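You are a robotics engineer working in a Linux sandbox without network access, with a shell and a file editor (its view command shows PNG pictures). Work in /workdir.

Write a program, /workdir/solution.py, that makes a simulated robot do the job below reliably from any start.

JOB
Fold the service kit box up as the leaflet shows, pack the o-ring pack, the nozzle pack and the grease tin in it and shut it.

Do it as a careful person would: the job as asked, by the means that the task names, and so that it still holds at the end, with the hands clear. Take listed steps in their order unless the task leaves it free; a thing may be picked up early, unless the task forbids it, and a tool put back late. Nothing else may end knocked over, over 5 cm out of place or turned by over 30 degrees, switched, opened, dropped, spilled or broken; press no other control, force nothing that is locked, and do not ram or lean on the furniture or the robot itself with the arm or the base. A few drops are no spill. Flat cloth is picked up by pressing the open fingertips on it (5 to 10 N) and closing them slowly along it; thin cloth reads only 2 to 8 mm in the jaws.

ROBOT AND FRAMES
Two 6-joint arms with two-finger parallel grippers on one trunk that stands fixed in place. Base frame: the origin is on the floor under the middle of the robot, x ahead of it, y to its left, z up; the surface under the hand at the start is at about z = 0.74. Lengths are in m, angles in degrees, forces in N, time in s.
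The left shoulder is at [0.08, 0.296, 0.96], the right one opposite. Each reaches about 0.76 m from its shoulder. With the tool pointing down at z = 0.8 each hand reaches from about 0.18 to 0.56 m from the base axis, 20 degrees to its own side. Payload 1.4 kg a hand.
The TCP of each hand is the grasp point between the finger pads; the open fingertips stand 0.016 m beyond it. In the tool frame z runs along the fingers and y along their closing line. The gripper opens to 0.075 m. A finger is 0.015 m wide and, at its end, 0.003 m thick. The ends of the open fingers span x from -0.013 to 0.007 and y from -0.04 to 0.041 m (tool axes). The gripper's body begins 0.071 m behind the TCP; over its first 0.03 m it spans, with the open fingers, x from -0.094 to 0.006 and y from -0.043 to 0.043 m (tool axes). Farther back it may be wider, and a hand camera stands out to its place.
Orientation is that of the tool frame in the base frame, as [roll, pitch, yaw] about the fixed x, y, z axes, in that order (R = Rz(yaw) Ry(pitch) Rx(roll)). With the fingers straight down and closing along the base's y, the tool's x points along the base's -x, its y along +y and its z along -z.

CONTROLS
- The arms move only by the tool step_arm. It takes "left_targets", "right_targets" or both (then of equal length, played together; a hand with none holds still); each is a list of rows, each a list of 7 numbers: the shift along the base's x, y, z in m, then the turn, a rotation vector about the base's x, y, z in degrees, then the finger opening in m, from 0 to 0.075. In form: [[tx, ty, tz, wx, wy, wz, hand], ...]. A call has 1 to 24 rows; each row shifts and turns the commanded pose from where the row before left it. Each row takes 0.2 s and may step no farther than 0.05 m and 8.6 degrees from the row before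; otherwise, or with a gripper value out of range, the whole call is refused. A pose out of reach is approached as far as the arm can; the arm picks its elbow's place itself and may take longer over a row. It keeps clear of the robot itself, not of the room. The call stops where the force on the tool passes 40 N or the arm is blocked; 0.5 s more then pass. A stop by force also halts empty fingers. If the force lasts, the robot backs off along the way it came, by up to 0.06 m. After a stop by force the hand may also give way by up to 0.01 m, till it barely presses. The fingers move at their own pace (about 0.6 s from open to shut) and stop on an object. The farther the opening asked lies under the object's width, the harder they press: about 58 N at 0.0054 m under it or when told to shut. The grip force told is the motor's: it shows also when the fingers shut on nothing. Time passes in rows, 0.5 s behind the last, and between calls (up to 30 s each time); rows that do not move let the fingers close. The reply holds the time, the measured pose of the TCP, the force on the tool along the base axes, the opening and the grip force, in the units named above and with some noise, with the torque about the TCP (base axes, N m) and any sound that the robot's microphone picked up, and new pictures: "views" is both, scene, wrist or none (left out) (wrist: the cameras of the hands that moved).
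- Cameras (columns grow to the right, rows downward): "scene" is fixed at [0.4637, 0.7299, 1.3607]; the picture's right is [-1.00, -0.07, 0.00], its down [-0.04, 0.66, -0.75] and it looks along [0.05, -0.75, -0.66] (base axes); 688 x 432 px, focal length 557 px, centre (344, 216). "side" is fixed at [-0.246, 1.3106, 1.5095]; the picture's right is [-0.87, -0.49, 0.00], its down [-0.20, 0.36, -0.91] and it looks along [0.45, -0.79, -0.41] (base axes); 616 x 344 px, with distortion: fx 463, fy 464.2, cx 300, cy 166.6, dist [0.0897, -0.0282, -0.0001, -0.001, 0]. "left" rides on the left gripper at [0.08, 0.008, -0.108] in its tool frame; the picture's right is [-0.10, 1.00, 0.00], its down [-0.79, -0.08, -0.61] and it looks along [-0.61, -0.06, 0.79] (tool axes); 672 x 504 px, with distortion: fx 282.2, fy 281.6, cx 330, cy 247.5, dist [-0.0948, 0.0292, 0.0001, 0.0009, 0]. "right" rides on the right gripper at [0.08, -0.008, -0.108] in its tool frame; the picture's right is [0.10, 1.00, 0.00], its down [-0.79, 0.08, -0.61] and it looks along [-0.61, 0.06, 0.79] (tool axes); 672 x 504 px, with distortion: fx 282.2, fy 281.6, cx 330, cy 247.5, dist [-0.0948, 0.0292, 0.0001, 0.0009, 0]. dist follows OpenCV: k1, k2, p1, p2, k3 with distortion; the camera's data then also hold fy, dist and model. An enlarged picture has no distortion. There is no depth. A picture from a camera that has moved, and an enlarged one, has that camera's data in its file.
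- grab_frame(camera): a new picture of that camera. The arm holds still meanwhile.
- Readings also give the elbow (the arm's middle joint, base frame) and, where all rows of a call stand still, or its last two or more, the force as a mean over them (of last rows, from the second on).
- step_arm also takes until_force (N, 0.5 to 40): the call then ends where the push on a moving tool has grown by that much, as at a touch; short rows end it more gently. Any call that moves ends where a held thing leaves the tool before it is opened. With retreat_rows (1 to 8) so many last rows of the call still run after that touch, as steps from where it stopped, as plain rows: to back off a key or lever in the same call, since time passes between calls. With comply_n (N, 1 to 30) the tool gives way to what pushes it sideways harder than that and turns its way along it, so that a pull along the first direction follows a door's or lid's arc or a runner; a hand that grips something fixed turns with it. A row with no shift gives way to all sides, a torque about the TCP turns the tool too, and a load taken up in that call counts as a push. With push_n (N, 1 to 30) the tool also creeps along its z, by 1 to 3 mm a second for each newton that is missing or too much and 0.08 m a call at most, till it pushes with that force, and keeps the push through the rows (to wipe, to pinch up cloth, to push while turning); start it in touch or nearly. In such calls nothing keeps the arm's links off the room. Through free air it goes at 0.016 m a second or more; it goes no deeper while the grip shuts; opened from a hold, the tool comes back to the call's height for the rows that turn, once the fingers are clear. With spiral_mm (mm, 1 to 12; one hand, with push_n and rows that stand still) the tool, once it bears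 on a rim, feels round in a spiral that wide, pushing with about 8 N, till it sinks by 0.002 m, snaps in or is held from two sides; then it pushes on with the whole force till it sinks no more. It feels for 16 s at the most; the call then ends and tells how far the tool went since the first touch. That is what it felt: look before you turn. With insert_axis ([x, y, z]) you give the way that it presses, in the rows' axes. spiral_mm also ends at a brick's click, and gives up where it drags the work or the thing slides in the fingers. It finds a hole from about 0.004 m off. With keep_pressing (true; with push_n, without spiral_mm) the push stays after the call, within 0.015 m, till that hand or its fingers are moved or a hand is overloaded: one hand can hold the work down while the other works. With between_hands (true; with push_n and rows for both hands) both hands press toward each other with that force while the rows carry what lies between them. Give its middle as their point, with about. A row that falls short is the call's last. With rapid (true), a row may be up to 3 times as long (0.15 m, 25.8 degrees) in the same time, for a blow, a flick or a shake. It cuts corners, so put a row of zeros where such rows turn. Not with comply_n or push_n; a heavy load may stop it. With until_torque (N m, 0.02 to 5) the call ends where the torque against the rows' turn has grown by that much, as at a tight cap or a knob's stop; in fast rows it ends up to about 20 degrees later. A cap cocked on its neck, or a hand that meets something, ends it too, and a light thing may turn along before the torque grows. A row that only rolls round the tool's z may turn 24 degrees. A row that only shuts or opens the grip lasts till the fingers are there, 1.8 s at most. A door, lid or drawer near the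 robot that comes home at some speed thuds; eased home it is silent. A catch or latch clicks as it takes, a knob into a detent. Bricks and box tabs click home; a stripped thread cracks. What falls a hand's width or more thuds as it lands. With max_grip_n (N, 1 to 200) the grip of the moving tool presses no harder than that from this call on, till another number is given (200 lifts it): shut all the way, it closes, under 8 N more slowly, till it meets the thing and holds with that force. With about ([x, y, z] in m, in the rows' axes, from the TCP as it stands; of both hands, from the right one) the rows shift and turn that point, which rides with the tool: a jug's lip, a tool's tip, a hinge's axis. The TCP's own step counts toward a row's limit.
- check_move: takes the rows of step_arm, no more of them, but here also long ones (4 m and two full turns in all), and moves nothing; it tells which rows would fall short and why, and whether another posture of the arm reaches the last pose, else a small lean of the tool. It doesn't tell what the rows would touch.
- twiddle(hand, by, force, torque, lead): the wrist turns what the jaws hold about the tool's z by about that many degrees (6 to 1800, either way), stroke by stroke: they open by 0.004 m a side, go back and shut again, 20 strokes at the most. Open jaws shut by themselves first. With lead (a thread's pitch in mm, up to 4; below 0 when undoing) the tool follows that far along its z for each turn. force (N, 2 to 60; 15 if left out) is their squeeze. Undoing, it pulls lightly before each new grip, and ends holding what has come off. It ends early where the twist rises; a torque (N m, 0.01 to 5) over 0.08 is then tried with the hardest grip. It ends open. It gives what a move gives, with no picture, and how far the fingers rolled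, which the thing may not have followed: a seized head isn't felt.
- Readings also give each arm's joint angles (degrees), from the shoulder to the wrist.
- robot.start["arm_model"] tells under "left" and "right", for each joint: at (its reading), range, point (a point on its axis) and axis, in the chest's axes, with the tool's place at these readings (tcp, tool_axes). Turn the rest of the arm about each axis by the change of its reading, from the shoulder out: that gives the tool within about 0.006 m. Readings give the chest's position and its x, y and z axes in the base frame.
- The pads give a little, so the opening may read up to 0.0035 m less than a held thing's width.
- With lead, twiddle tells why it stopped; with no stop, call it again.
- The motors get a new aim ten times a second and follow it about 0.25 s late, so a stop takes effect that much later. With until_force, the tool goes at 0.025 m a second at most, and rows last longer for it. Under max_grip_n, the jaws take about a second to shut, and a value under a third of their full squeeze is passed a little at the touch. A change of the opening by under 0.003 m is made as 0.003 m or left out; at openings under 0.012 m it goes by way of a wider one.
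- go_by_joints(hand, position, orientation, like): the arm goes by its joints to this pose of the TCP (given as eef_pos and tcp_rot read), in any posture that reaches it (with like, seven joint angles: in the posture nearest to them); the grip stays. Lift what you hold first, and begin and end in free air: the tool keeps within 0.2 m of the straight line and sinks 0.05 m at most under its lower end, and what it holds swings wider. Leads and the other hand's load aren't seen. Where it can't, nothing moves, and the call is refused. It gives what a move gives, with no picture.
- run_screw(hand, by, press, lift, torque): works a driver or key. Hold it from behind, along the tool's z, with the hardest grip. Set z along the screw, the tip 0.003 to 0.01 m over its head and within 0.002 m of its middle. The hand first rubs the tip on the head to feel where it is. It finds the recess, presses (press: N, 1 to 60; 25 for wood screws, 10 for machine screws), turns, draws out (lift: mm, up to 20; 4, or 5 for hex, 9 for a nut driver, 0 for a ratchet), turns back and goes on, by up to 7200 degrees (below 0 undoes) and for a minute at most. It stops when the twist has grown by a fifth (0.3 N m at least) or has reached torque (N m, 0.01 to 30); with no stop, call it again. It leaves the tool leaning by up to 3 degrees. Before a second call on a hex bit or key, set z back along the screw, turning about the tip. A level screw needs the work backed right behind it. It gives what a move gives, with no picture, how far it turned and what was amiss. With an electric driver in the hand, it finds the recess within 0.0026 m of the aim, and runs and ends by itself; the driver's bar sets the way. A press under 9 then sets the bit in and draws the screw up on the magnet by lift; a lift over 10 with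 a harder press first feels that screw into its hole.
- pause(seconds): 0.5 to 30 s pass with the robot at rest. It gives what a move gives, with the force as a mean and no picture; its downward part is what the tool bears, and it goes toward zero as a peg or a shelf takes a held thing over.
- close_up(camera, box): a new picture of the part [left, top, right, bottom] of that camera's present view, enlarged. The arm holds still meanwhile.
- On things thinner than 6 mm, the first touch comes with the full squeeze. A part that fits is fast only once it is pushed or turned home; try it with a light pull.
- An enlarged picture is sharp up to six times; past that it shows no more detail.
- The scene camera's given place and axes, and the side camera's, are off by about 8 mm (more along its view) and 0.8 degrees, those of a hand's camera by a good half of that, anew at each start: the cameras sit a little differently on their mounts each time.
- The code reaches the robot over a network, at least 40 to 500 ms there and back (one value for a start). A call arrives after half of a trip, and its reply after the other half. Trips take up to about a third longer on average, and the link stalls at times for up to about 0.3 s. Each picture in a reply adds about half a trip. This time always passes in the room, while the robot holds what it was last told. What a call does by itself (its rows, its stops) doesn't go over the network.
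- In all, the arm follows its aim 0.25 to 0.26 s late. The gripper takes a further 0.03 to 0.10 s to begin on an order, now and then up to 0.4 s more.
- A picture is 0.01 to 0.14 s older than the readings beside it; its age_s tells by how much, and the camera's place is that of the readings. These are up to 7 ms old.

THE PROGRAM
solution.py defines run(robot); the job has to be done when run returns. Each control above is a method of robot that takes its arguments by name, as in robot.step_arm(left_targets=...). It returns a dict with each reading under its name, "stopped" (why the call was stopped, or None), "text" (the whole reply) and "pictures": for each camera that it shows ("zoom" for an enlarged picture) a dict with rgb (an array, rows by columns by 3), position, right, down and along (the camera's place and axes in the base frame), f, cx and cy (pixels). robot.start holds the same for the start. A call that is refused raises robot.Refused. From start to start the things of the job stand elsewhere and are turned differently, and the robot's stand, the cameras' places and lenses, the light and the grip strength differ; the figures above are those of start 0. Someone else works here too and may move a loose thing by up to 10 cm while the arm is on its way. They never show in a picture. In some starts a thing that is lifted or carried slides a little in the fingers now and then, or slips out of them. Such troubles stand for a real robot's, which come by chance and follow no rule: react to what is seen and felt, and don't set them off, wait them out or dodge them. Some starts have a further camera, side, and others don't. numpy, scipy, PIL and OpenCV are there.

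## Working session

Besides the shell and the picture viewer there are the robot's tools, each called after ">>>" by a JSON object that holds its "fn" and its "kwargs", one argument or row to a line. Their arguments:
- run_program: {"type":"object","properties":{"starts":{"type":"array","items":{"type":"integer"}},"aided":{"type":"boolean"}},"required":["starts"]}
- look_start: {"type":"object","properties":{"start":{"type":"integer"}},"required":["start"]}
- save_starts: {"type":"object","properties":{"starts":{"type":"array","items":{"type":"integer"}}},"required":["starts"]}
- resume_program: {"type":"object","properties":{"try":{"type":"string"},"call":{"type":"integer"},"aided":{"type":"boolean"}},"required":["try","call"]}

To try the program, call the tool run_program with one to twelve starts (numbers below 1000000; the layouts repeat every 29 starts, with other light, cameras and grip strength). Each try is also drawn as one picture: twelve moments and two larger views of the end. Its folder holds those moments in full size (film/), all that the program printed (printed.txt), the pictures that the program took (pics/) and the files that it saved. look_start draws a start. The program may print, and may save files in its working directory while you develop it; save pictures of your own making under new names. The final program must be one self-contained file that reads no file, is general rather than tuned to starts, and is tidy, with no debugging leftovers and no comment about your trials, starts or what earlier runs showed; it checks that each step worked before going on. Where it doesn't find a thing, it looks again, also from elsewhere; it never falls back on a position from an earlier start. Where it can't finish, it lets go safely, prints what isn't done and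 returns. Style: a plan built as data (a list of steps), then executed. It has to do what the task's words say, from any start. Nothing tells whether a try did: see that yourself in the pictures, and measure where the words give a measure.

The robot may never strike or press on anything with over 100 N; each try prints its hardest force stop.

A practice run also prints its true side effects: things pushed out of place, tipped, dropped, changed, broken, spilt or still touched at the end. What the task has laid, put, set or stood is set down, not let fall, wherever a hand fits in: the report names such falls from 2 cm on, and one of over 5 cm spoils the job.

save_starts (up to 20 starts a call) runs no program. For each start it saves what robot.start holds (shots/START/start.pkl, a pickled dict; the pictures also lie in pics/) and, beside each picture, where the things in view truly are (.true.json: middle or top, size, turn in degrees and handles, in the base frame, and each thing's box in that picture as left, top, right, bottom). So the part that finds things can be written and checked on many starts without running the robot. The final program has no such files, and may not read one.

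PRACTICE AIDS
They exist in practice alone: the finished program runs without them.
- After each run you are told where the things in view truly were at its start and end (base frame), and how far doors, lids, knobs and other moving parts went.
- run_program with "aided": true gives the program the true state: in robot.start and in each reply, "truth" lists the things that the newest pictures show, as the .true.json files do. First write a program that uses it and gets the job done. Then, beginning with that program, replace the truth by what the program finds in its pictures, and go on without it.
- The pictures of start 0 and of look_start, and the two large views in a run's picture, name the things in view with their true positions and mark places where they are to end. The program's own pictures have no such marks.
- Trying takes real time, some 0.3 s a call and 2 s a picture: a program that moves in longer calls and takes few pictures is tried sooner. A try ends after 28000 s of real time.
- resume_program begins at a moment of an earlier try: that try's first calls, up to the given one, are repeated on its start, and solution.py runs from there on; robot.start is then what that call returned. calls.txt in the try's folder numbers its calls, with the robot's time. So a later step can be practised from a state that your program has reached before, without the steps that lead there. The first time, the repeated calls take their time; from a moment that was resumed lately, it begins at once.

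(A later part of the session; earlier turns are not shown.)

```bash
cd /workdir; cat src/task.py; cat exp/dev.py exp/x4.py
```

```text
# ---------------------------------------------------------------- handling the things

# Poses of the left hand's fingertips for calibration: place (mm), roll, pitch and yaw.
HIGH_VIEWS = [((-30, 60, 160), 0, 0, 0), ((30, 170, 140), -25, 10, -40), ((-20, 0, 140), 12, 12, 30)]
LOW_VIEWS = [((0, 180, 70), -55, 8, 0), ((0, 110, 70), -30, 5, 0), ((-25, 0, 45), 0, 0, 0), ((-20, 60, 90), 22, 10, 0),
             ((0, 60, 70), 0, 10, -80), ((-80, 30, 60), 0, 28, 0), ((-60, 90, 80), -10, 0, 30)]

# The blank's place for folding, and where the card and the hands sweep low over the table (mm).
HOME = pose(None, (.375, 0, TABLE))
WORK_AREA = [np.divide(corners, 1000) for corners in (
    [(170, 140), (610, 135), (670, 70), (670, -70), (605, -165), (545, -215), (345, -295), (170, -295)],
    [(170, 0), (170, 270), (435, 270), (495, 215), (495, 0)])]


def room(points, areas):
    """The least distance of points from the convex hulls of the areas; below zero inside."""
    hulls = [cv2.convexHull(np.float32(area[:, :2])) for area in areas]
    return min(-cv2.pointPolygonTest(hull, (float(p[0]), float(p[1])), True) for hull in hulls for p in points)


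def clear_of_board(way):
    points = apply(way.T, np.vstack(hand_parts(way.opening)))
    return np.hypot(np.maximum(points[:, 0] - BOARD[:, 0].max(), 0), np.maximum(points[:, 2] - BOARD[:, 2].max(), 0)).min() > .026


class Job(Folder):
    """All that the steps of the plan do and check."""

    def __init__(self, robot):
        super().__init__(Rig(robot), None)
        self.eyes = Eyes(self.rig)
        self.things = [Thing("o-ring pack", (75, 45, 18), dark_blue, (32, 25)),
                       Thing("nozzle pack", (85, 36, 19), yellow, (27, -29)),
                       Thing("grease tin", (47, 47, 18), red, (-46, -2))]
        self.looks, self.tips, self.places = {hand: [] for hand in HANDS}, {hand: [] for hand in HANDS}, []
        self.held = {}
        self.seen = dict.fromkeys(HINGES, 0.)

    # Looking and calibrating.

    def find_blank(self):
        self.park(*HANDS)
        for camera in CAMERAS:
            view = self.eyes.take(camera)
            box = search_card([view], Box(pose(None, (.39, 0, TABLE))), .22, 44)
            fit_card([view], box, np.zeros(6), {}, [[.015] * 3 + [.05] * 3], [.015, .01, .006, .003, .002])
            hits = agreement([view], box)
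            if share(hits) > .8 and hits.sum() > 100:
                self.box = box
                return self.survey(HIGH_VIEWS, HOME, .08)
        raise Trouble("no camera shows the blank")

    def survey(self, poses, frame, slack):
        """Calibrate the arms and the cameras on the flat blank, seen from these poses."""
        def seen_from(hand):
            view, arm = self.eyes.aligned(hand, self.box, slack), self.arms[hand]
            return [(arm.q, arm.side, len(self.places), inv(self.box.T) @ view.T)] if view else []

        looks = {hand: seen_from(hand) for hand in HANDS}
        for hand, s in SIGN.items():
            arm = self.arms[hand]
            for (x, y, z), roll, pitch, yaw in poses:
                way = self.way(leaning(s * roll, pitch, s * yaw), (x, s * y, z), OPEN * (z < 50), frame=frame)
                if not arm.reaches(way.T):
                    continue
                self.rig.go(hand, way, speed=.2)
                looks[hand] += seen_from(hand)
                if way.opening:
                    view = self.eyes.take(hand, apply(arm.T, tip_marks(OPEN + .05)))
                    pixels = fingertips_in(view, arm.mount, arm.opening)
                    self.tips[hand] += [] if pixels is None else [(view, arm.opening, pixels)]
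            self.park(hand)
        if min(map(len, looks.values())) <= len(poses) / 2:
            raise Trouble("the hands' cameras show too little of the blank")
        looks = {hand: self.looks[hand] + looks[hand] for hand in HANDS}
        places, misfits = calibrate(self.arms, looks, self.tips, [*self.places, self.box.T])
        self.misfits = misfits
        if np.percentile(misfits, 80) > .002:
            raise Trouble("the views of the blank disagree")
        self.looks, self.places, self.box.T = looks, places, places[-1]
        for hand in HANDS:
            self.rig.go(hand, Way(PARK[hand], 0.))
        self.eyes.register(self.box)

    def look(self, creases={}):
        """Park the hands and see how the card and the things lie now.

        Where the pictures leave doubt, look wider, at all folds, and from elsewhere.
        """
        folds = {name: creases.get(name, (0, 111)) for name in HINGES if name in creases or self.box.angles[name] > 5}
        sights = []
        for margin, sought, shift in ((.05, creases, 0), (.2, folds, 0), (.1, folds, .07)):
            self.park(*HANDS)
            if shift:
                self.rig.move({hand: [Way(PARK[hand], 0.).moved(shift * np.array([-.3, s, .2]))] for hand, s in SIGN.items()})
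            views = [self.eyes.take(camera, extent(self.box, margin)) for camera in CAMERAS]
            for thing in self.things:
                if thing.T is not None and not self.packed(thing):
                    thing.find(views, thing.T[:3, 3], .12)
            for view in views:
                view.hidden |= silhouette(view, [t.corners(2) for t in self.things if t.T is not None], 2)
            sights.append(follow_card(views, self.box, self.seen, sought))
            if share(sights[-1].hits) > .82:
                break
        box = max(sights, key=lambda box: share(box.hits))
        if share(box.hits) < .5:
            raise Trouble("the pictures do not show the box clearly")
        self.box, self.seen = box, dict(box.angles)

    def search_table(self, things):
        """Look for things all over the table: from the parking poses, then from over either side."""
        for y in (None, .33, .12):
            views = [self.eyes.take("scene")]
            for hand, s in SIGN.items():
                if y:
                    self.rig.go(hand, Way(tool_at(leaning(0, 5), np.array([.30, s * y, .96])), 0.), speed=.2)
                views.append(self.eyes.take(hand))
                self.park(hand)
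            things = [thing for thing in things if not thing.find(views, np.array([.42, -.02, TABLE]), .42)]
            if not things:
                return
        raise Trouble(f"the {things[0].name} is nowhere to be seen")

    # Moving things.

    def hand_for(self, thing):
        return "left" if thing.T[1, 3] > self.box.T[1, 3] else "right"

    def reaching(self, hand, point, roll=0, push=(0, 0, 0)):
        """Shut fingertips at a point, leaning by a roll, and outward where it is far."""
        out = (point - self.arms[hand].shoulder) * [1, 1, 0]
        tilt = np.clip((np.linalg.norm(out) - .43) * 210, 0, 42)
        R = rotvec(np.cross(unit(out), UP) * np.radians(tilt)) @ leaning(roll)
        return Way(tool_at(R, point), 0., push)

    def slide(self, tracks, force, lean=0):
        """Press fingertips on the first points of their tracks and draw what lies there along."""
        def ways(part, push=0, pull=0):
            return {hand: [self.reaching(hand, p, -SIGN[hand] * lean, pull * unit(track[-1] - track[0]) - push * UP)
                           for p in track[part]] for hand, track in tracks.items()}

        for hand, (first,) in ways(slice(1)).items():
            self.approach(hand, first.moved(.01 * UP), within=.002)
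        self.rig.move(ways(slice(1), 2), .012)
        self.rig.move(ways(slice(1), force), .012)
        self.rig.move(ways(slice(None), force, .4 * force), .05)
        self.rig.move({hand: self.rise(hand, .04) for hand in tracks}, .05)

    def straighten(self):
        """Slide the blank toward its place. The fingertips creep on the card, so they go further."""
        d = difference(self.box.T, HOME)
        travel = np.linalg.norm(d[:3]) + .105 * abs(d[5])
        d *= min(1.08 + .008 / travel, .13 / np.linalg.norm(d[:3]))
        self.slide({hand: [apply(shifted(self.box.T, d * t), (-.01, .105 * s, CARD)) for t in np.linspace(0, 1, 6)]
                    for hand, s in SIGN.items()}, 11, 20)

    def others(self, thing):
        return [other.corners() for other in self.things if other is not thing]

    def sweep(self):
        """The area that the blank covers on its way to its working place."""
        return [np.vstack([outline_points(self.box), outline_points(Box(HOME))])]

    def grasp_for(self, hand, thing):
        """The best way to take a thing from above, if there is one."""
        yaws = np.arange(-90, 91, 15) if thing.round else (yaw_of(thing.T) + 90) % 180 + np.array([-270, -90, 90])
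        opening = min(thing.size[1] + .024, OPEN)
        ways = {yaw: Way(tool_at(leaning(0, 0, yaw), thing.T[:3, 3] + .005 * UP), opening) for yaw in yaws if abs(yaw) < 130}

        def merit(yaw):
            fingers = apply(ways[yaw].T, block((-20, 7), np.array([-1, 1]) * (opening * 500 + 5), 0))
            return min(room(fingers, self.others(thing)), .012) - 1e-5 * abs(yaw)

        for yaw in sorted(ways, key=merit, reverse=True):
            if self.arms[hand].reaches(ways[yaw].T, ways[yaw].moved(.07 * UP).T) and clear_of_board(ways[yaw]):
                return ways[yaw]

    def draw_near(self, hand, thing):
        """Draw a thing that cannot be taken where it lies to where it can."""
        start, areas = thing.T[:3, 3], [*self.others(thing), outline_points(self.box)]
        ends = block(np.arange(min(start[0] * 1000 + 60, 380), 540, 15), np.arange(-335, 255, 15), TABLE * 1000)
        ends = ends[np.abs(np.linalg.norm((ends - self.arms[hand].shoulder)[:, :2], axis=1) - .36) < .07]
        end = max(ends, key=lambda end: 3 * min(room(np.linspace(start, end, 6)[2:], areas), .055) - np.linalg.norm(end - start))
        self.slide({hand: np.linspace(start, end, 6) + thing.size[2] * UP}, 5)
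        thing.T = pose(thing.T[:3, :3], end)

    def pick(self, thing):
        """Take a thing up and tell the hand; a thing that first had to be drawn nearer gives None."""
        hand = self.hand_for(thing)
        for _ in range(4):
            seen, grasp = thing.T[:3, 3], self.grasp_for(hand, thing)
            over = grasp.moved(.06 * UP) if grasp else self.reaching(hand, seen + .08 * UP)
            self.approach(hand, over, self.headroom(hand), .003)
            if not thing.find([self.eyes.take(hand)], seen, .12):
                self.park(hand)
                self.search_table([thing])
                return None
            if np.linalg.norm(thing.T[:3, 3] - seen) < .012:
                break
        grasp = self.grasp_for(hand, thing)
        if grasp is None:
            return self.draw_near(hand, thing)
        self.rig.go(hand, grasp.moved(.025 * UP))
        self.rig.reach(hand, grasp, speed=.06, within=.002)
        self.rig.grip(hand, 0., max_grip_n=25)
        self.held[hand] = thing
        self.check_hold(hand)
        thing.T = self.arms[hand].T @ inv(grasp.T) @ thing.T
        return hand

    def headroom(self, hand):
        """The height for the fingertips to cross the box at."""
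        return max(outline_points(self.box)[:, 2].max() - TABLE + .02, .065) if hand == "right" else .075

    def check_hold(self, hand):
        thing = self.held[hand]
        if abs(self.arms[hand].opening - thing.size[1] + .001) > .005:
            raise Trouble(f"the {thing.name} is not held properly")

    def put(self, hand, target, height):
        """Carry the held thing to a pose and set it down there."""
        thing, arm = self.held[hand], self.arms[hand]
        hold = inv(thing.T) @ arm.T
        askew = yaw_of(hold @ pose(DOWN))
        there = Way(target @ pose(rz(-askew if thing.round else 180 * round(askew / 180))) @ hold, 0.)
        self.approach(hand, there.moved(min(height - .005, .058) * UP), height, .003)
        self.check_hold(hand)
        self.rig.go(hand, there.moved(.015 * UP), speed=.06)
        self.rig.reach(hand, there, speed=.04, within=.0015)
        thing.T = target
        self.release(hand)

    def release(self, hand):
        self.rig.grip(hand, min(self.held.pop(hand).size[1] + .009, OPEN), max_grip_n=200)

    def set_aside(self, areas):
        """Move the first thing that lies in any of these areas to a free spot."""
        thing = self.in_the_way(areas)[0]
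        hand = self.pick(thing)
        if hand:
            spots = block(np.arange(385, 540, 10), np.arange(185, 256, 10) if hand == "left" else np.arange(-335, -200, 10), 740)
            spots = spots[np.linalg.norm((spots - self.arms[hand].shoulder)[:, :2], axis=1) < .468]
            outline = thing.corners() @ thing.T[:3, :3] - thing.T[:3, 3] @ thing.T[:3, :3]
            spot = max(spots, key=lambda p: 3 * min(room(outline + p, [*areas, *self.others(thing)]), .02)
                       + min(room(outline + p, WORK_AREA), .015) - .02 * p[0] - .1 * abs(p[1]))
            self.put(hand, pose(None, spot), .035)
            thing.aside = spot

    def in_the_way(self, areas):
        """The things in these areas, except those for which there is no better spot."""
        return [thing for thing in self.things if not self.packed(thing) and room(thing.corners(), areas) < .004
                and np.linalg.norm(thing.T[:3, 3] - thing.aside) > .015]

    def packed(self, thing):
        return bool(np.all(np.abs(apply(inv(self.box.T), thing.corners()) - [.002, 0, .012]) < [.06, .081, .02]))

    def withdraw(self):
        """Set down what is held, let go of the card, and park."""
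        with suppress(*self.rig.troubles):
            self.rig.ease()
        for hand, arm in self.arms.items():
            with suppress(*self.rig.troubles):
                if hand in self.held and arm.opening > .01:
                    self.rig.go(hand, Way(arm.T, 0.).moved((TABLE + .005 - apply(arm.T, TIP)[2]) * UP), until_force=8)
            with suppress(*self.rig.troubles):
                if hand in self.held:
                    self.release(hand)
                elif apply(arm.T, TIP)[2] < TABLE + .19:
                    self.rig.back_off(hand)
        for hand in HANDS * 2:
            with suppress(*self.rig.troubles):
                self.park(hand)

    def pack(self, thing):
        hand = self.pick(thing)
        if hand:
            self.put(hand, self.frame @ pose(None, (*np.divide(thing.berth, 1000), CARD - .001)), self.headroom(hand))

    def locked(self):
        angles = self.box.angles
        return angles["front wall"] > 82 and angles["wall top"] + angles["inner wall"] > 168

    def is_shut(self):
        return all(abs(self.box.angles[name] - 90) < most for name, most in (("back wall", 8), ("lid", 6), ("tuck", 12)))

    def lies_at(self, T, within=.012, turn=4):
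        d = difference(self.box.T, T)
        return np.linalg.norm(d[:3]) < within and abs(np.degrees(d[5])) < turn


# ---------------------------------------------------------------- the plan

# creases: those that the step bends, with the angles to look for them at; None if there is nothing to look at.
< truncated lines 296-306 >
...n), {}, [room], 5)

    def clear(name, areas):
        return Step(name, lambda: job.set_aside(areas()), lambda: not job.in_the_way(areas()), {}, (), 10)

    front = {"front wall": (0, 96), "wall top": (0, 96)}
    back = {"back wall": (0, 96)}
    way = clear("clear the blank's way", job.sweep)
    room = clear("make room for folding", lambda: WORK_AREA)
    flat = Step("lay the blank straight again", job.straighten, partial(job.lies_at, HOME, .025, 8), {}, [way], 5)
    home = Step("put the blank back", partial(job.turn_box, HOME), partial(job.lies_at, HOME, .03, 9), {}, [room])
    turned = place("turn the front to the left again", job.turn_box, .385, .045, .025, 7)
    between = place("bring the box between the hands", job.shift_tray, .36, .025)
    ears = [bend(f"fold the {hand} {end} ear in", partial(job.fold_ear, hand, end), f"{hand} {end} ear", 76, 106,
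                 {f"{hand} {end} ear": (0, 135)}, home, room) for hand in HANDS for end in ENDS]
    flaps = [
        bend("raise the back wall and fold the left wing", partial(job.fold_wing, "left"), "left wing", 80, 104,
             back | {"left wing": (0, 120)}, room, place("bring the left wing within reach", job.shift_tray, .365, .12)),
        bend("fold the right wing", partial(job.fold_wing, "right"), "right wing", 80, 104,
             back | {"right wing": (0, 120)}, room, place("bring the right wing within reach", job.shift_tray, .40, .14)),
        bend("fold the tuck", job.bend_tuck, "tuck", 48, 95,
             back | {"tuck": (0, 96)}, room, place("bring the tuck within reach", job.shift_tray, .38, .11))]
    packing = [Step(f"pack the {thing.name}", partial(job.pack, thing), partial(job.packed, thing), {}, [between], 7)
               for thing in job.things]
    return [
        Step("find the blank", job.find_blank, lambda: len(job.places) > 0, None),
        Step("find the things to pack", partial(job.search_table, job.things),
             lambda: all(thing.T is not None for thing in job.things), None),
        Step("lay the blank straight", job.straighten, partial(job.lies_at, HOME), {}, [way], 8),
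        Step("calibrate close to the blank", lambda: job.survey(LOW_VIEWS, job.box.T, .01), lambda: len(job.places) > 1,
             {}, [flat, room]),
        bend("lift the right side", job.lift_right_side, "right side", 6, 110, {"right side": (0, 45)}, flat, room),
        bend("lift the left side", job.lift_left_side, "left side", 6, 110, {"right side": (0, 111), "left side": (0, 45)}, room),
        *[bend(f"stand the {hand} side up", partial(job.stand_side, hand), f"{hand} side", 76, 100,
               {f"{hand} side": (0, 111)}, room) for hand in ("right", "left")],
        *ears,
        place("turn the front to the left", job.turn_box, .385, .045),
        bend("lift the front wall", job.lift_front, "front wall", 7, 100, {"front wall": (0, 60)}, turned, room),
        bend("bend the front wall's top", job.roll_front, "wall top", 45, 110, front, turned, room),
        Step("lock the front wall", job.lock_front, job.locked, front | {"inner wall": (0, 111)}, [turned, room]),
        *flaps,
        *packing,
        Step("shut the box", job.shut, job.is_shut, back | {"lid": (0, 96), "tuck": (30, 102)}, [between], 4),
    ]


def first_to_do(step):
    return next((first_to_do(need) for need in step.needs if not need.done()), step)


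def carry_out(job, goal):
    """Work on a step, and on what it needs, till the pictures show it done."""
    tries = Counter()
    while not goal.done():
        step = first_to_do(goal)
        tries[step.name] += 1
        if tries[step.name] > step.tries:
            raise Trouble(f"cannot {step.name}")
        try:
            step.act()
        except job.rig.troubles as trouble:
            print(f"Trouble while trying to {step.name}: {trouble}")
            job.withdraw()
        if step.creases is not None:
            job.look(step.creases)


def run(robot):
    job = Job(robot)
    steps = plan(job)
    try:
        while steps:
            carry_out(job, steps[0])
            steps.pop(0)
        print("The box is folded, packed and shut.")
    except job.rig.troubles as trouble:
        job.withdraw()
        print(f"Giving up: {trouble}. Not done: " + "; ".join(step.name for step in steps))

import pickle, os, time, traceback
np.set_printoptions(precision=1,suppress=True,linewidth=200)
def truth_angles(truth):
    out={}
    for t in truth:
        if 'now' in t and t['name'].startswith('service kit box '):
            n=t['name'][16:].replace('lid wing','wing')
            out[n if n in HINGES else 'tuck' if ('flap' in n or 'tuck' in n) else n]=t['now']
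    return out
def truth_box(truth):
    T={t['name']:t for t in truth}; A=[];B=[]
    ref={'':(0,0),' left front ear':(-94.3,109),' right front ear':(-94.3,-109),' left side':(0,109.2),' right side':(0,-109.2),' inner wall':(-143.1,0),' front wall':(-91.9,0),' wall top':(-117.7,0),' back wall':(91.9,0),' left back ear':(91.1,109),' right back ear':(91.1,-109),' lid':(178.3,0),' left lid wing':(181.1,98.8),' right lid wing':(181.1,-98.8)}
    for k,p in ref.items():
        if 'service kit box'+k in T: A.append(complex(*p)/1000); B.append(complex(*T['service kit box'+k]['centre'][:2]))
    A,B=np.array(A),np.array(B); r=((B-B.mean())*np.conj(A-A.mean())).sum(); r/=abs(r); c=B.mean()-r*A.mean()
    return pose(rz(np.degrees(np.angle(r))),[c.real,c.imag,.74])
def overlay(view,box,name=None):
    im=np.ascontiguousarray(view.rgb[...,::-1]); k,P,u,n=visible_edges(view,box); ok=agreement([view],box)
    im[view.hidden>0]=im[view.hidden>0]//2+np.uint8([60,0,0])
    for p,o in zip(u,ok): cv2.circle(im,(int(p[0]*16),int(p[1]*16)),16,(0,200,0) if o else (0,0,255),-1,cv2.LINE_AA,4)
    if name: cv2.imwrite(name,im)
    return im
def abbr(k): return ''.join(w[0] for w in k.split()).upper()
def short(a): return ' '.join(abbr(k)+f'={v:.0f}' for k,v in a.items() if abs(v)>2.5)
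COST={}
import builtins
def print(*a,echo=False):
    with open('log.txt','a') as f: builtins.print(*a,file=f)
    if echo or str(a[0]).startswith(('FAILED','end call')): builtins.print(*a)
class Count:
    def __init__(s,robot,n=0): s.robot=robot; s.n=n; s.start=robot.start; s.Refused=robot.Refused; s.truth={}; s.fresh={}; s.t=0; s.note(robot.start)
    def note(s,r):
        s.t=r.get('time_s',s.t)
        if r.get('truth') and r.get('pictures'):
            s.truth|={t['name']:t for t in r['truth']}; s.fresh|={t['name']:t for t in r['truth']}
    def __getattr__(s,k):
        f=getattr(s.robot,k)
        def g(**kw):
            s.n+=1; t=time.time(); r=f(**kw); s.note(r); c=COST.setdefault(k,[0,0]); c[0]+=1; c[1]+=time.time()-t
            extra=[l[:200] for l in r['text'].split('\n') if not l.startswith(('time','left_','right_','chest','left joints','right joints')) and 'times; it has' not in l and l.strip() and l!='taken' and not l.startswith('stops so far')]
            if extra: print('  call',s.n,extra)
            return r
        return g
def register_module():
    import sys,types
    m=types.ModuleType(__name__); m.__dict__.update(globals()); sys.modules[__name__]=m
def lean_view(v):
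    v=copy.copy(v); v.rgb=cv2.imencode('.png',v.rgb)[1]; v.hidden=cv2.imencode('.png',v.hidden)[1]; v.white=None; v.tints=None; return v
def full_view(v,table=None):
    v=copy.copy(v); v.rgb=cv2.imdecode(v.rgb,1); v.hidden=cv2.imdecode(v.hidden,0); v.white=cv2.GaussianBlur(v.rgb.min(2).astype(np.float32)/255,(0,0),.6); return v
def save(name,job):
    register_module(); r=job.rig.robot; job.rig.robot=None; rep=job.rig.reply; job.rig.reply=None
    for t in job.tips.values():
        for v,_,_ in t: v.tints=v.white=v.rgb=v.hidden=None
    pickle.dump((r.n,job),open(f'ck_{name}.pkl','wb')); job.rig.robot=r; job.rig.reply=rep
class U(pickle.Unpickler):
    def find_class(s,m,n): return globals()[n] if n in globals() and not m.startswith(('numpy','scipy','builtins')) else super().find_class(m,n)
def load(path,robot):
    n,job=U(open('/workdir/runs/'+path,'rb')).load(); job.rig.robot=Count(robot,n); job.rig.reply=robot.start
    return job
def resumed(robot):
    """(checkpoint path, step) whose call time matches the start"""
    import glob
    found=[]
    for d in sorted(glob.glob('/workdir/runs/0[6-9]*')+glob.glob('/workdir/runs/1*'))[::-1]:
        if not os.path.exists(d+'/calls.txt'): continue
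        for l in open(d+'/calls.txt'):
            w=l.split()
            if len(w)>2 and w[0].isdigit() and abs(float(w[1])-robot.start['time_s'])<.11:
                for p in glob.glob(d+'/ck_*.pkl'):
                    n,job=U(open(p,'rb')).load()
                    if n==int(w[0]) and max(np.abs(a.chain.fk(a.q)[:3,3]-robot.start[h+'_eef_pos']).max() for h,a in job.arms.items())<.0006: found.append((p[14:],int(p.split('_')[-1][:-4])))
        if found: return min(found,key=lambda f:f[1])
def load_of(arm):
    qa=arm.chain.ik(arm.aim,arm.q); J=arm.chain.jacobian(arm.q)[1]
    tau=(qa-arm.q-arm.lead(arm.q,arm.side))*arm.STIFFNESS; w=1/(arm.FRICTION*arm.STIFFNESS)
    return np.linalg.lstsq(J[:3].T*w[:,None],tau*w,rcond=None)[0]
def true_place(job):
    T=job.rig.robot.truth; b=T.get('service kit box')
    if not b: return None
    ax=[T[k]['axis'] for k in T if k.endswith(('front wall','back wall')) and k in job.rig.robot.fresh]
    yaw=np.degrees(np.arctan2(-ax[0][0],ax[0][1])) if ax and not b.get('tilt') else b['yaw']+90
    return np.array(b['centre']),(yaw-yaw_of(job.box.T)+90)%180-90,b.get('tilt')
def report(job,tag):
    r=job.rig.robot; b=job.box
    out=f'{tag} t{r.t:.0f} trust{share(getattr(b,"hits",np.zeros(0))):.2f} box{b.T[:2,3]*1000} {yaw_of(b.T):.1f} {short(b.angles)}'
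    p=true_place(job)
    if p:
        ta=truth_angles(r.fresh.values())
        out+=f' || off{(p[0]-b.T[:3,3])[:2]*1000} {p[1]:.1f}'+(f' tilt{p[2]}' if p[2] else '')+' true: '+' '.join(f'{abbr(k)}={v:.0f}' for k,v in ta.items() if abs(v-b.angles[k])>2.5)
        for t in job.things:
            if t.T is not None and t.name in r.fresh:
                c=r.fresh[t.name]; e=(np.array(c['centre'])-t.T[:3,3])[:2]*1000-(p[0]-b.T[:3,3])[:2]*1000; y=0 if t.round else (c['yaw']-yaw_of(t.T)+90)%180-90
                if np.abs(e).max()>3.5 or abs(y)>4 or c.get('tilt'): out+=f' !{t.name[:3]}{e} {y:.0f} m{t.match:.2f} tilt{c.get("tilt")}'
    print(out)
def say(job,tag,h=None,finger=0,cam='scene'):
    r=job.rig.robot; r.fresh={}; r.grab_frame(camera=cam); out='    '+tag
    if h:
        a=job.arms[h]; out+=f' {job.tip(h,finger)} F{job.frame[:3,:3].T@load_of(a)} o{a.opening*1000:.1f}'
    p=true_place(job); print(out,short(truth_angles(r.fresh.values())),f'box{(p[0]-job.box.T[:3,3])*1000} {p[1]:.0f} t{p[2]}' if p else '')
_follow=follow_card; _look=Job.look; _survey=Job.survey; _find=Thing.find
LOOKS=[]
def follow_card(views,box,before,creases):
    global VIEWS
    LOOKS.append(([lean_view(v) for v in views],copy.deepcopy(box),dict(before),dict(creases))); VIEWS=views; return _follow(views,box,before,creases)
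def look(job,creases={}):
    r=job.rig.robot; r.fresh={}; LOOKS.clear(); t=time.process_time()
    try: _look(job,creases); views=VIEWS
    finally:
        register_module(); pickle.dump((LOOKS[:],list(r.fresh.values()),job.things,job.eyes.table),open(f'look_{r.n:04d}.pkl','wb'))
    cv2.imwrite(f'look_{r.n:04d}.jpg',np.hstack([cv2.resize(overlay(v,job.box),(600,int(600*v.size[1]/v.size[0])))[:376] for v in views]))
    report(job,f'  look{r.n}{"x"+str(len(LOOKS)) if len(LOOKS)>1 else ""} cpu{time.process_time()-t:.1f}'); return views
def survey(job,*a):
    try: _survey(job,*a)
    finally: print('  survey',[len(v) for v in job.looks.values()],[len(v) for v in job.tips.values()],getattr(job,'misfits',np.zeros(0))*1000)
    report(job,'  surveyed')
def find(t,views,centre,reach):
    ok=_find(t,views,centre,reach)
    if len(views)==1 or reach>.2: print(f'    {t.name} m{t.match:.2f}',t.T[:3,3]*1000 if ok else None,f'{yaw_of(t.T):.0f}' if ok else '')
    return ok
Job.look=look; Job.survey=survey; Thing.find=find
_first=first_to_do
def first_to_do(step):
    s=_first(step)
    if s is not step and not any(n is s or not n.done() for n in s.needs): print('  >',s.name)
    return s
UNTIL=None
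def run(robot):
    t0=time.time()
    if robot.start['time_s']>1: path,first=resumed(robot); job=load(path,robot); print('resumed',path,echo=True)
    else: job=Job(Count(robot)); first=0
    steps=plan(job)
    for k,step in list(enumerate(steps))[first:UNTIL]:
        save(k,job)
        if not step.done(): print(f'[{k}] {step.name} call {job.rig.robot.n} real{time.time()-t0:.0f}')
        try: carry_out(job,step)
        except job.rig.troubles as e: print('FAILED',step.name,e); break
    else: save(k+1,job); print('end call',job.rig.robot.n,f'real{time.time()-t0:.0f}')
    job.withdraw(); print('cost',{k:(n,round(t)) for k,(n,t) in COST.items()})
def snap(job,tag,h=None,f=0):
    say(job,tag,h,f); r=job.rig.robot
    v=job.eyes.take('scene',extent(job.box,.03)); cv2.imwrite(f'snap_{r.n}_{tag.split()[0]}.jpg',v.rgb[...,::-1])
def on_tuck(self, angle, lid, out=0, radius=22):
    F = inv(self.frame) @ self.box.bent({"tuck": angle, "lid": lid}).frames()["tuck"]
    push = .12 * max(angle - self.box.angles["tuck"], 0)
    return self.way(leaning(-45, 5), apply(F, (.2426+radius/1000, 0, -.001 - out / 1000)) * 1000, 0., 0, push * F[:3, 2])
Job.on_tuck=on_tuck
def run(robot):
    path,_=resumed(robot); job=self=load(path,robot); print(path)
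    self.pin("left", 0, 66, 50, 15, 48)
    self.lower_lid(); self.box.angles['lid']=60
    angle, lid = self.box.angles["tuck"], self.box.angles["lid"]
    here = Way(self.arms["left"].T, 0.)
    self.rig.go("left", here, here.moved(-.04 * here.T[:3, 2]), self.on_tuck(angle, lid, 25), self.on_tuck(angle, lid, 5))
    try:
        for a, b in ((angle + 12, 62), (88, 64), (102, 66), (106, 70), (105, 74), (102, 78)):
            self.rig.move({"left": [self.on_tuck(a, b)], "right": [self.on_lid(b, 90, 0, -2, 15)]}, .03)
            print('   moved',job.tip('left'),job.tip('right',1))
            self.rig.follow("left", [self.on_tuck(a, b)], .03, .002, (3, 5, 2)); say(job,f'tuck{a:.0f} {b} want{apply(inv(self.frame)@self.on_tuck(a,b).T,TIP)*1000}','left')
        self.rig.go("right", *[self.on_lid(a, 90, 0, -1, 15) for a in (81, 84)], speed=.04); snap(job,'down','right',1); say(job,'l','left')
        self.rig.go("left", Way(self.arms["left"].T, 0.), self.on_tuck(90, 74, 30)); snap(job,'away','right',1); say(job,'l','left')
        self.rig.go("right", self.on_lid(90, 90, 0, 0, 12), self.on_lid(90, 90, 0, 5, 10), speed=.04); snap(job,'press','right',1)
        self.let_go("right"); snap(job,'free','right',1)
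        self.box.angles |= {"lid": 91, "back wall": 89, "tuck": 86}
    except Trouble as e: print(e); snap(job,'trouble','right',1)
    job.look({"back wall": (0, 96),"lid": (0, 96), "tuck": (-12, 102)}); job.wait(30); job.wait(30); say(job,'later')
```

```bash
cd /workdir; sed -n 288,312p src/task.py; cat src/motion.py
```

```text
    def lies_at(self, T, within=.012, turn=4):
        d = difference(self.box.T, T)
        return np.linalg.norm(d[:3]) < within and abs(np.degrees(d[5])) < turn


# ---------------------------------------------------------------- the plan

# creases: those that the step bends, with the angles to look for them at; None if there is nothing to look at.
# needs: steps whose results have to hold before this one is tried.
Step = namedtuple("Step", "name act done creases needs tries", defaults=({}, (), 3))


def plan(job):
    def bend(name, act, crease, low, high, creases, *needs):
        return Step(name, act, lambda: low <= job.box.angles[crease] <= high, creases, needs)

    def place(name, act, x, y, within=.016, turn=4):
        turned = pose(rz(-90), (x, y, TABLE))
        return Step(name, partial(act, turned), partial(job.lies_at, turned, within, turn), {}, [room], 5)

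    def clear(name, areas):
        return Step(name, lambda: job.set_aside(areas()), lambda: not job.in_the_way(areas()), {}, (), 10)

    front = {"front wall": (0, 96), "wall top": (0, 96)}
    back = {"back wall": (0, 96)}


# ---------------------------------------------------------------- moving the arms

DOWN = np.diag([-1., 1., -1.])
TIP = np.array([0, 0, .016])
UP = np.array([0, 0, 1.])
OPEN = 0.075


def leaning(roll=0, pitch=0, yaw=0):
    """Tool axes: fingers down, then pointing to the left by roll and ahead by pitch."""
    return rx(roll) @ ry(-pitch) @ rz(yaw) @ DOWN


def tool_at(R, tips):
    return pose(R, tips - R @ TIP)


def read_pose(reply, hand):
    R = Rotation.from_euler("xyz", reply[hand + "_tcp_rot"], degrees=True).as_matrix()
    return pose(R, reply[hand + "_eef_pos"])


def row_for(d, opening):
    return np.r_[d[:3], np.degrees(d[3:]), np.clip(opening, 0, OPEN)].tolist()


class Trouble(Exception):
    """A step cannot go on as planned."""


class Arm:
    """One arm: its readings, their calibration, and the lead that its soft joints need."""

    FRICTION = np.radians([.43, .45, 1., 1.05, 1.1, .95])
    FRICTION_PER_LOAD = np.radians([0, .16, 0, 0, 0, 0])
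    SAG = np.radians([0, -.25, -.15, 0, 0, 0])
    STIFFNESS = np.array([80., 80, 80, 10, 10, 10])
    MOST_LEAD = np.radians(9)
    BACKLASH = np.radians([.13, .1, .04, .06, .07, .08])

    def __init__(self, start, hand):
        self.hand = hand
        self.chain = Chain(start, hand)
        self.q = self.chain.q0
        self.side = np.zeros(6)
        self.push = np.zeros(3)
        self.aim = read_pose(start, hand)
        self.aim_known = False
        self.grip = start[hand + "_opening"]
        self.read(start)
        self.told_mount = inv(self.aim) @ View(start["pictures"][hand]).told
        self.mount = self.told_mount
        self.offsets = np.zeros(6)
        self.base = np.eye(4)
        self.flange = np.eye(4)
        self.shoulder = self.chain.points[0]

    def read(self, reply):
        self.q = self.chain.ik(read_pose(reply, self.hand), self.q)
        self.opening = reply[self.hand + "_opening"]
        self.force = np.array(reply[self.hand + "_contact_force"])

    def true_pose(self, q, side=0):
        return self.base @ self.chain.fk(q + self.offsets - side * self.BACKLASH) @ self.flange

    @property
    def T(self):
        return self.true_pose(self.q, self.side)

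    @property
    def camera(self):
        return self.T @ self.mount

    def joints_for(self, T, q, lean=8):
        """Joint readings for a true pose, which the tool may miss by this lean."""
        goal = inv(self.base) @ T @ inv(self.flange)
        q = self.chain.ik(goal, q + self.offsets, self.chain.limits + self.offsets[:, None] + np.radians([4, -4]))
        d = difference(self.chain.fk(q), goal)
        if np.linalg.norm(d[:3]) > .003 or np.degrees(np.linalg.norm(d[3:])) > lean:
            raise Trouble(f"the {self.hand} hand does not reach {T[:3, 3].round(3)}")
        return q - self.offsets

    def reaches(self, *poses):
        try:
            for T in poses:
                self.joints_for(T, self.chain.ik(tool_at(DOWN, (.35, T[1, 3], .85)), self.chain.q0), .5)
        except Trouble:
            return False
        return True

    def stiffness(self, shift):
        """The force that the soft joints give for a shift of the tool."""
        J = self.chain.jacobian(self.q)[1][:3]
        return np.linalg.solve(J / self.STIFFNESS @ J.T, shift)

    def shoulder_load(self, q):
        T, P, A = self.chain.frames(q)
        masses = zip((1, .9, .6, .6), ((P[1] + P[2]) / 2, (P[2] + P[3]) / 2, (P[4] + P[5]) / 2, apply(T, [-.044, 0, -.1])))
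        return abs(sum(np.cross(p - P[1], [0, 0, -9.8 * m]) @ A[1] for m, p in masses))

    def lead(self, q, side):
        return side * (self.FRICTION + self.FRICTION_PER_LOAD * self.shoulder_load(q)) + self.SAG

    def aims_along(self, ways):
        """The commanded poses that make the tool follow these waypoints, and the last sides."""
        q, side, aims = self.q, self.side.copy(), []
        turned = q - side * self.BACKLASH
        for way in ways:
            q = self.joints_for(way.T, q)
            step = q - turned
            moving = np.abs(step) > np.radians(.06)
            side = np.where(step * side > 0, side, np.where(moving, np.sign(step), side))
            turned = np.where(step * side > 0, q, turned)
            extra = self.chain.jacobian(q)[1][:3].T @ way.push / self.STIFFNESS
            extra /= max(np.abs(extra).max() / self.MOST_LEAD, 1)
            side = np.where(~moving & (np.abs(extra) > np.radians(.15)), np.sign(extra), side)
            aims.append(self.chain.fk(q + side * self.BACKLASH + self.lead(q, side) + extra))
        return aims, side

    def steps_along(self, ways, speed):
        steps = [Way(self.T, self.grip, self.push)]
        for way in ways:
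            steps += steps[-1].steps_to(way, speed)
        return steps[1:]

    def rows_along(self, steps):
        """The rows of step_arm for these steps, and the sides that they leave the joints on.

        The fingers answer sooner than the arm, so they get their orders a row later.
        """
        aims, side = self.aims_along(steps)
        rows, last = [], self.aim
        for aim, opening in zip(aims + aims[-1:], [self.grip] + [way.opening for way in steps]):
            d = difference(last, aim)
            n = int(max(np.linalg.norm(d[:3]) / .048, np.degrees(np.linalg.norm(d[3:])) / 8.4)) + 1
            rows += [row_for(d / n, opening)] * n
            last = aim
        return rows, side


class Way:
    """A waypoint: true pose of the tool, finger opening, and the push that it is to give."""

    def __init__(self, T, opening=None, push=(0, 0, 0)):
        self.T, self.opening, self.push = T, opening, np.array(push, float)

    def moved(self, shift, push=(0, 0, 0)):
        return Way(pose(self.T[:3, :3], self.T[:3, 3] + shift), self.opening, push)

    def steps_to(self, other, speed):
        """Waypoints a row apart up to the other, the fingertips going straight."""
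        tip = pose(None, TIP)
        d = difference(self.T @ tip, other.T @ tip)
        turn = np.linalg.norm(d[3:])
        opening = self.opening if other.opening is None else other.opening
        n = int(max(max(np.linalg.norm(d[:3]), .1 * turn) / (speed * .2), turn / .11,
                    np.linalg.norm(other.push - self.push) / 4)) + 1
        return [Way(shifted(self.T @ tip, d * t) @ inv(tip), self.opening + t * (opening - self.opening),
                    self.push + t * (other.push - self.push)) for t in np.arange(1, n + 1) / n]


class Rig:
    """Both arms and the calls to the robot."""

    def __init__(self, robot):
        self.robot = robot
        self.reply = robot.start
        self.arms = {hand: Arm(robot.start, hand) for hand in HANDS}
        self.clicks = 0

    @property
    def troubles(self):
        return Trouble, self.robot.Refused

    def take(self, reply):
        self.reply = reply
        self.clicks += reply["text"].count("click")
        for arm in self.arms.values():
            arm.read(reply)
            if reply["stopped"]:
                arm.aim, arm.side, arm.push = read_pose(reply, arm.hand), np.zeros(6), np.zeros(3)
            if reply["stopped"] or f"{arm.hand} hand out of reach" in reply["text"]:
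                arm.aim_known = False

    def play(self, rows, **options):
        """Give hands their rows, equally many each. Tells how many were played till the end or a stop."""
        played = 0
        while played < min(map(len, rows.values())):
            parts = {hand + "_targets": part[played:played + 24] for hand, part in rows.items()}
            reply = self.robot.step_arm(**parts, **options)
            last = re.search(r"(?:stopped in|arm can:) row (\d+)", reply["text"])
            count = int(last.group(1)) if last else 24
            for hand, part in rows.items():
                arm = self.arms[hand]
                for row in part[played:played + count]:
                    arm.aim, arm.grip = shifted(arm.aim, np.r_[row[:3], np.radians(row[3:6])]), row[6]
            played += count
            self.take(reply)
            if any(float(short) > .005 for short in re.findall(r"short by ([\d.]+) m", reply["text"])):
                raise Trouble("a hand fell short of its way")
            if reply["stopped"]:
                break
        return played

    def move(self, paths, speed=.1, **options):
        """Take hands through lists of waypoints, together.

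        Card that slides out from between open fingers ends a call too; the move then goes on.
        """
        pressing = {hand: [Way(arm.T, arm.grip, arm.push)] for hand, arm in self.arms.items()
                    if hand not in paths and arm.push.any()}
        paths = {hand: self.arms[hand].steps_along(ways, speed) for hand, ways in paths.items()}
        while True:
            plans = {hand: self.arms[hand].rows_along(ways) for hand, ways in paths.items()}
            count = max(len(rows) for rows, _ in plans.values())
            count += count > 4
            played = self.play({hand: rows + [[0] * 6 + rows[-1][6:]] * (count - len(rows))
                                for hand, (rows, _) in plans.items()}, **options)
            stopped = self.reply["stopped"]
            if not stopped:
                for hand, (_, sides) in plans.items():
                    self.arms[hand].side, self.arms[hand].push = sides, paths[hand][-1].push
            if not stopped or "until_force" in options:
                return
            if "left the tool" not in stopped or all(self.arms[hand].grip == 0 for hand in paths):
                raise Trouble(stopped)
            if pressing:
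                self.move(pressing)
            paths = {hand: ways[min(played, len(ways)) - 1:] for hand, ways in paths.items()}

    def go(self, hand, *ways, speed=.1, **options):
        self.move({hand: ways}, speed, **options)

    def reach(self, hand, *ways, speed=.1, within=.0012):
        """Go through free air and correct what the joints' friction leaves at the end."""
        self.go(hand, *ways, speed=speed)
        for _ in range(4):
            if np.linalg.norm(apply(self.arms[hand].T, TIP) - apply(ways[-1].T, TIP)) < within:
                break
            self.go(hand, ways[-1])

    def follow(self, hand, ways, speed=.04, within=.0015, most=(6, 6, 10)):
        """Go through waypoints against a load, pushing harder where the tool falls behind."""
        arm, more = self.arms[hand], np.zeros(3)
        for way in ways:
            for _ in range(3):
                self.go(hand, Way(way.T, way.opening, way.push + more), speed=speed)
                error = apply(way.T, TIP) - apply(arm.T, TIP)
                more = np.clip(more + .7 * arm.stiffness(error), np.negative(most), most)
                if np.linalg.norm(error) < within:
                    break

    def reset(self, hand, T):
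        """Command a pose outright, so that the aim is known again."""
        arm = self.arms[hand]
        aim = arm.chain.fk(arm.joints_for(T, arm.q))
        reply = self.robot.go_by_joints(
            hand=hand, position=aim[:3, 3].tolist(), like=self.reply[hand + "_joint angles"],
            orientation=Rotation.from_matrix(aim[:3, :3]).as_euler("xyz", degrees=True).tolist())
        arm.aim, arm.side, arm.push, arm.aim_known = aim, np.zeros(6), np.zeros(3), True
        self.take(reply)

    def ease(self):
        """Bring the aims back to where the hands are, so that they push no more."""
        rows = {}
        for hand, arm in self.arms.items():
            rows[hand] = [row_for(difference(arm.aim, arm.chain.fk(arm.q + arm.SAG)) / 6, arm.grip)] * 6
            arm.side, arm.push = np.zeros(6), np.zeros(3)
        self.play(rows)

    def back_off(self, hand):
        """Let go of the card and draw back along the fingers."""
        arm = self.arms[hand]
        self.grip(hand, min(arm.opening + .012 * (arm.opening > .001), OPEN), max_grip_n=200)
        self.play({hand: [row_for(np.r_[-.035 * arm.T[:3, 2] + .012 * UP, 0, 0, 0] / 4, arm.grip)] * 4})

    def grip(self, hand, opening, **options):
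        self.play({hand: [row_for(np.zeros(6), opening)] * 2}, **options)
```

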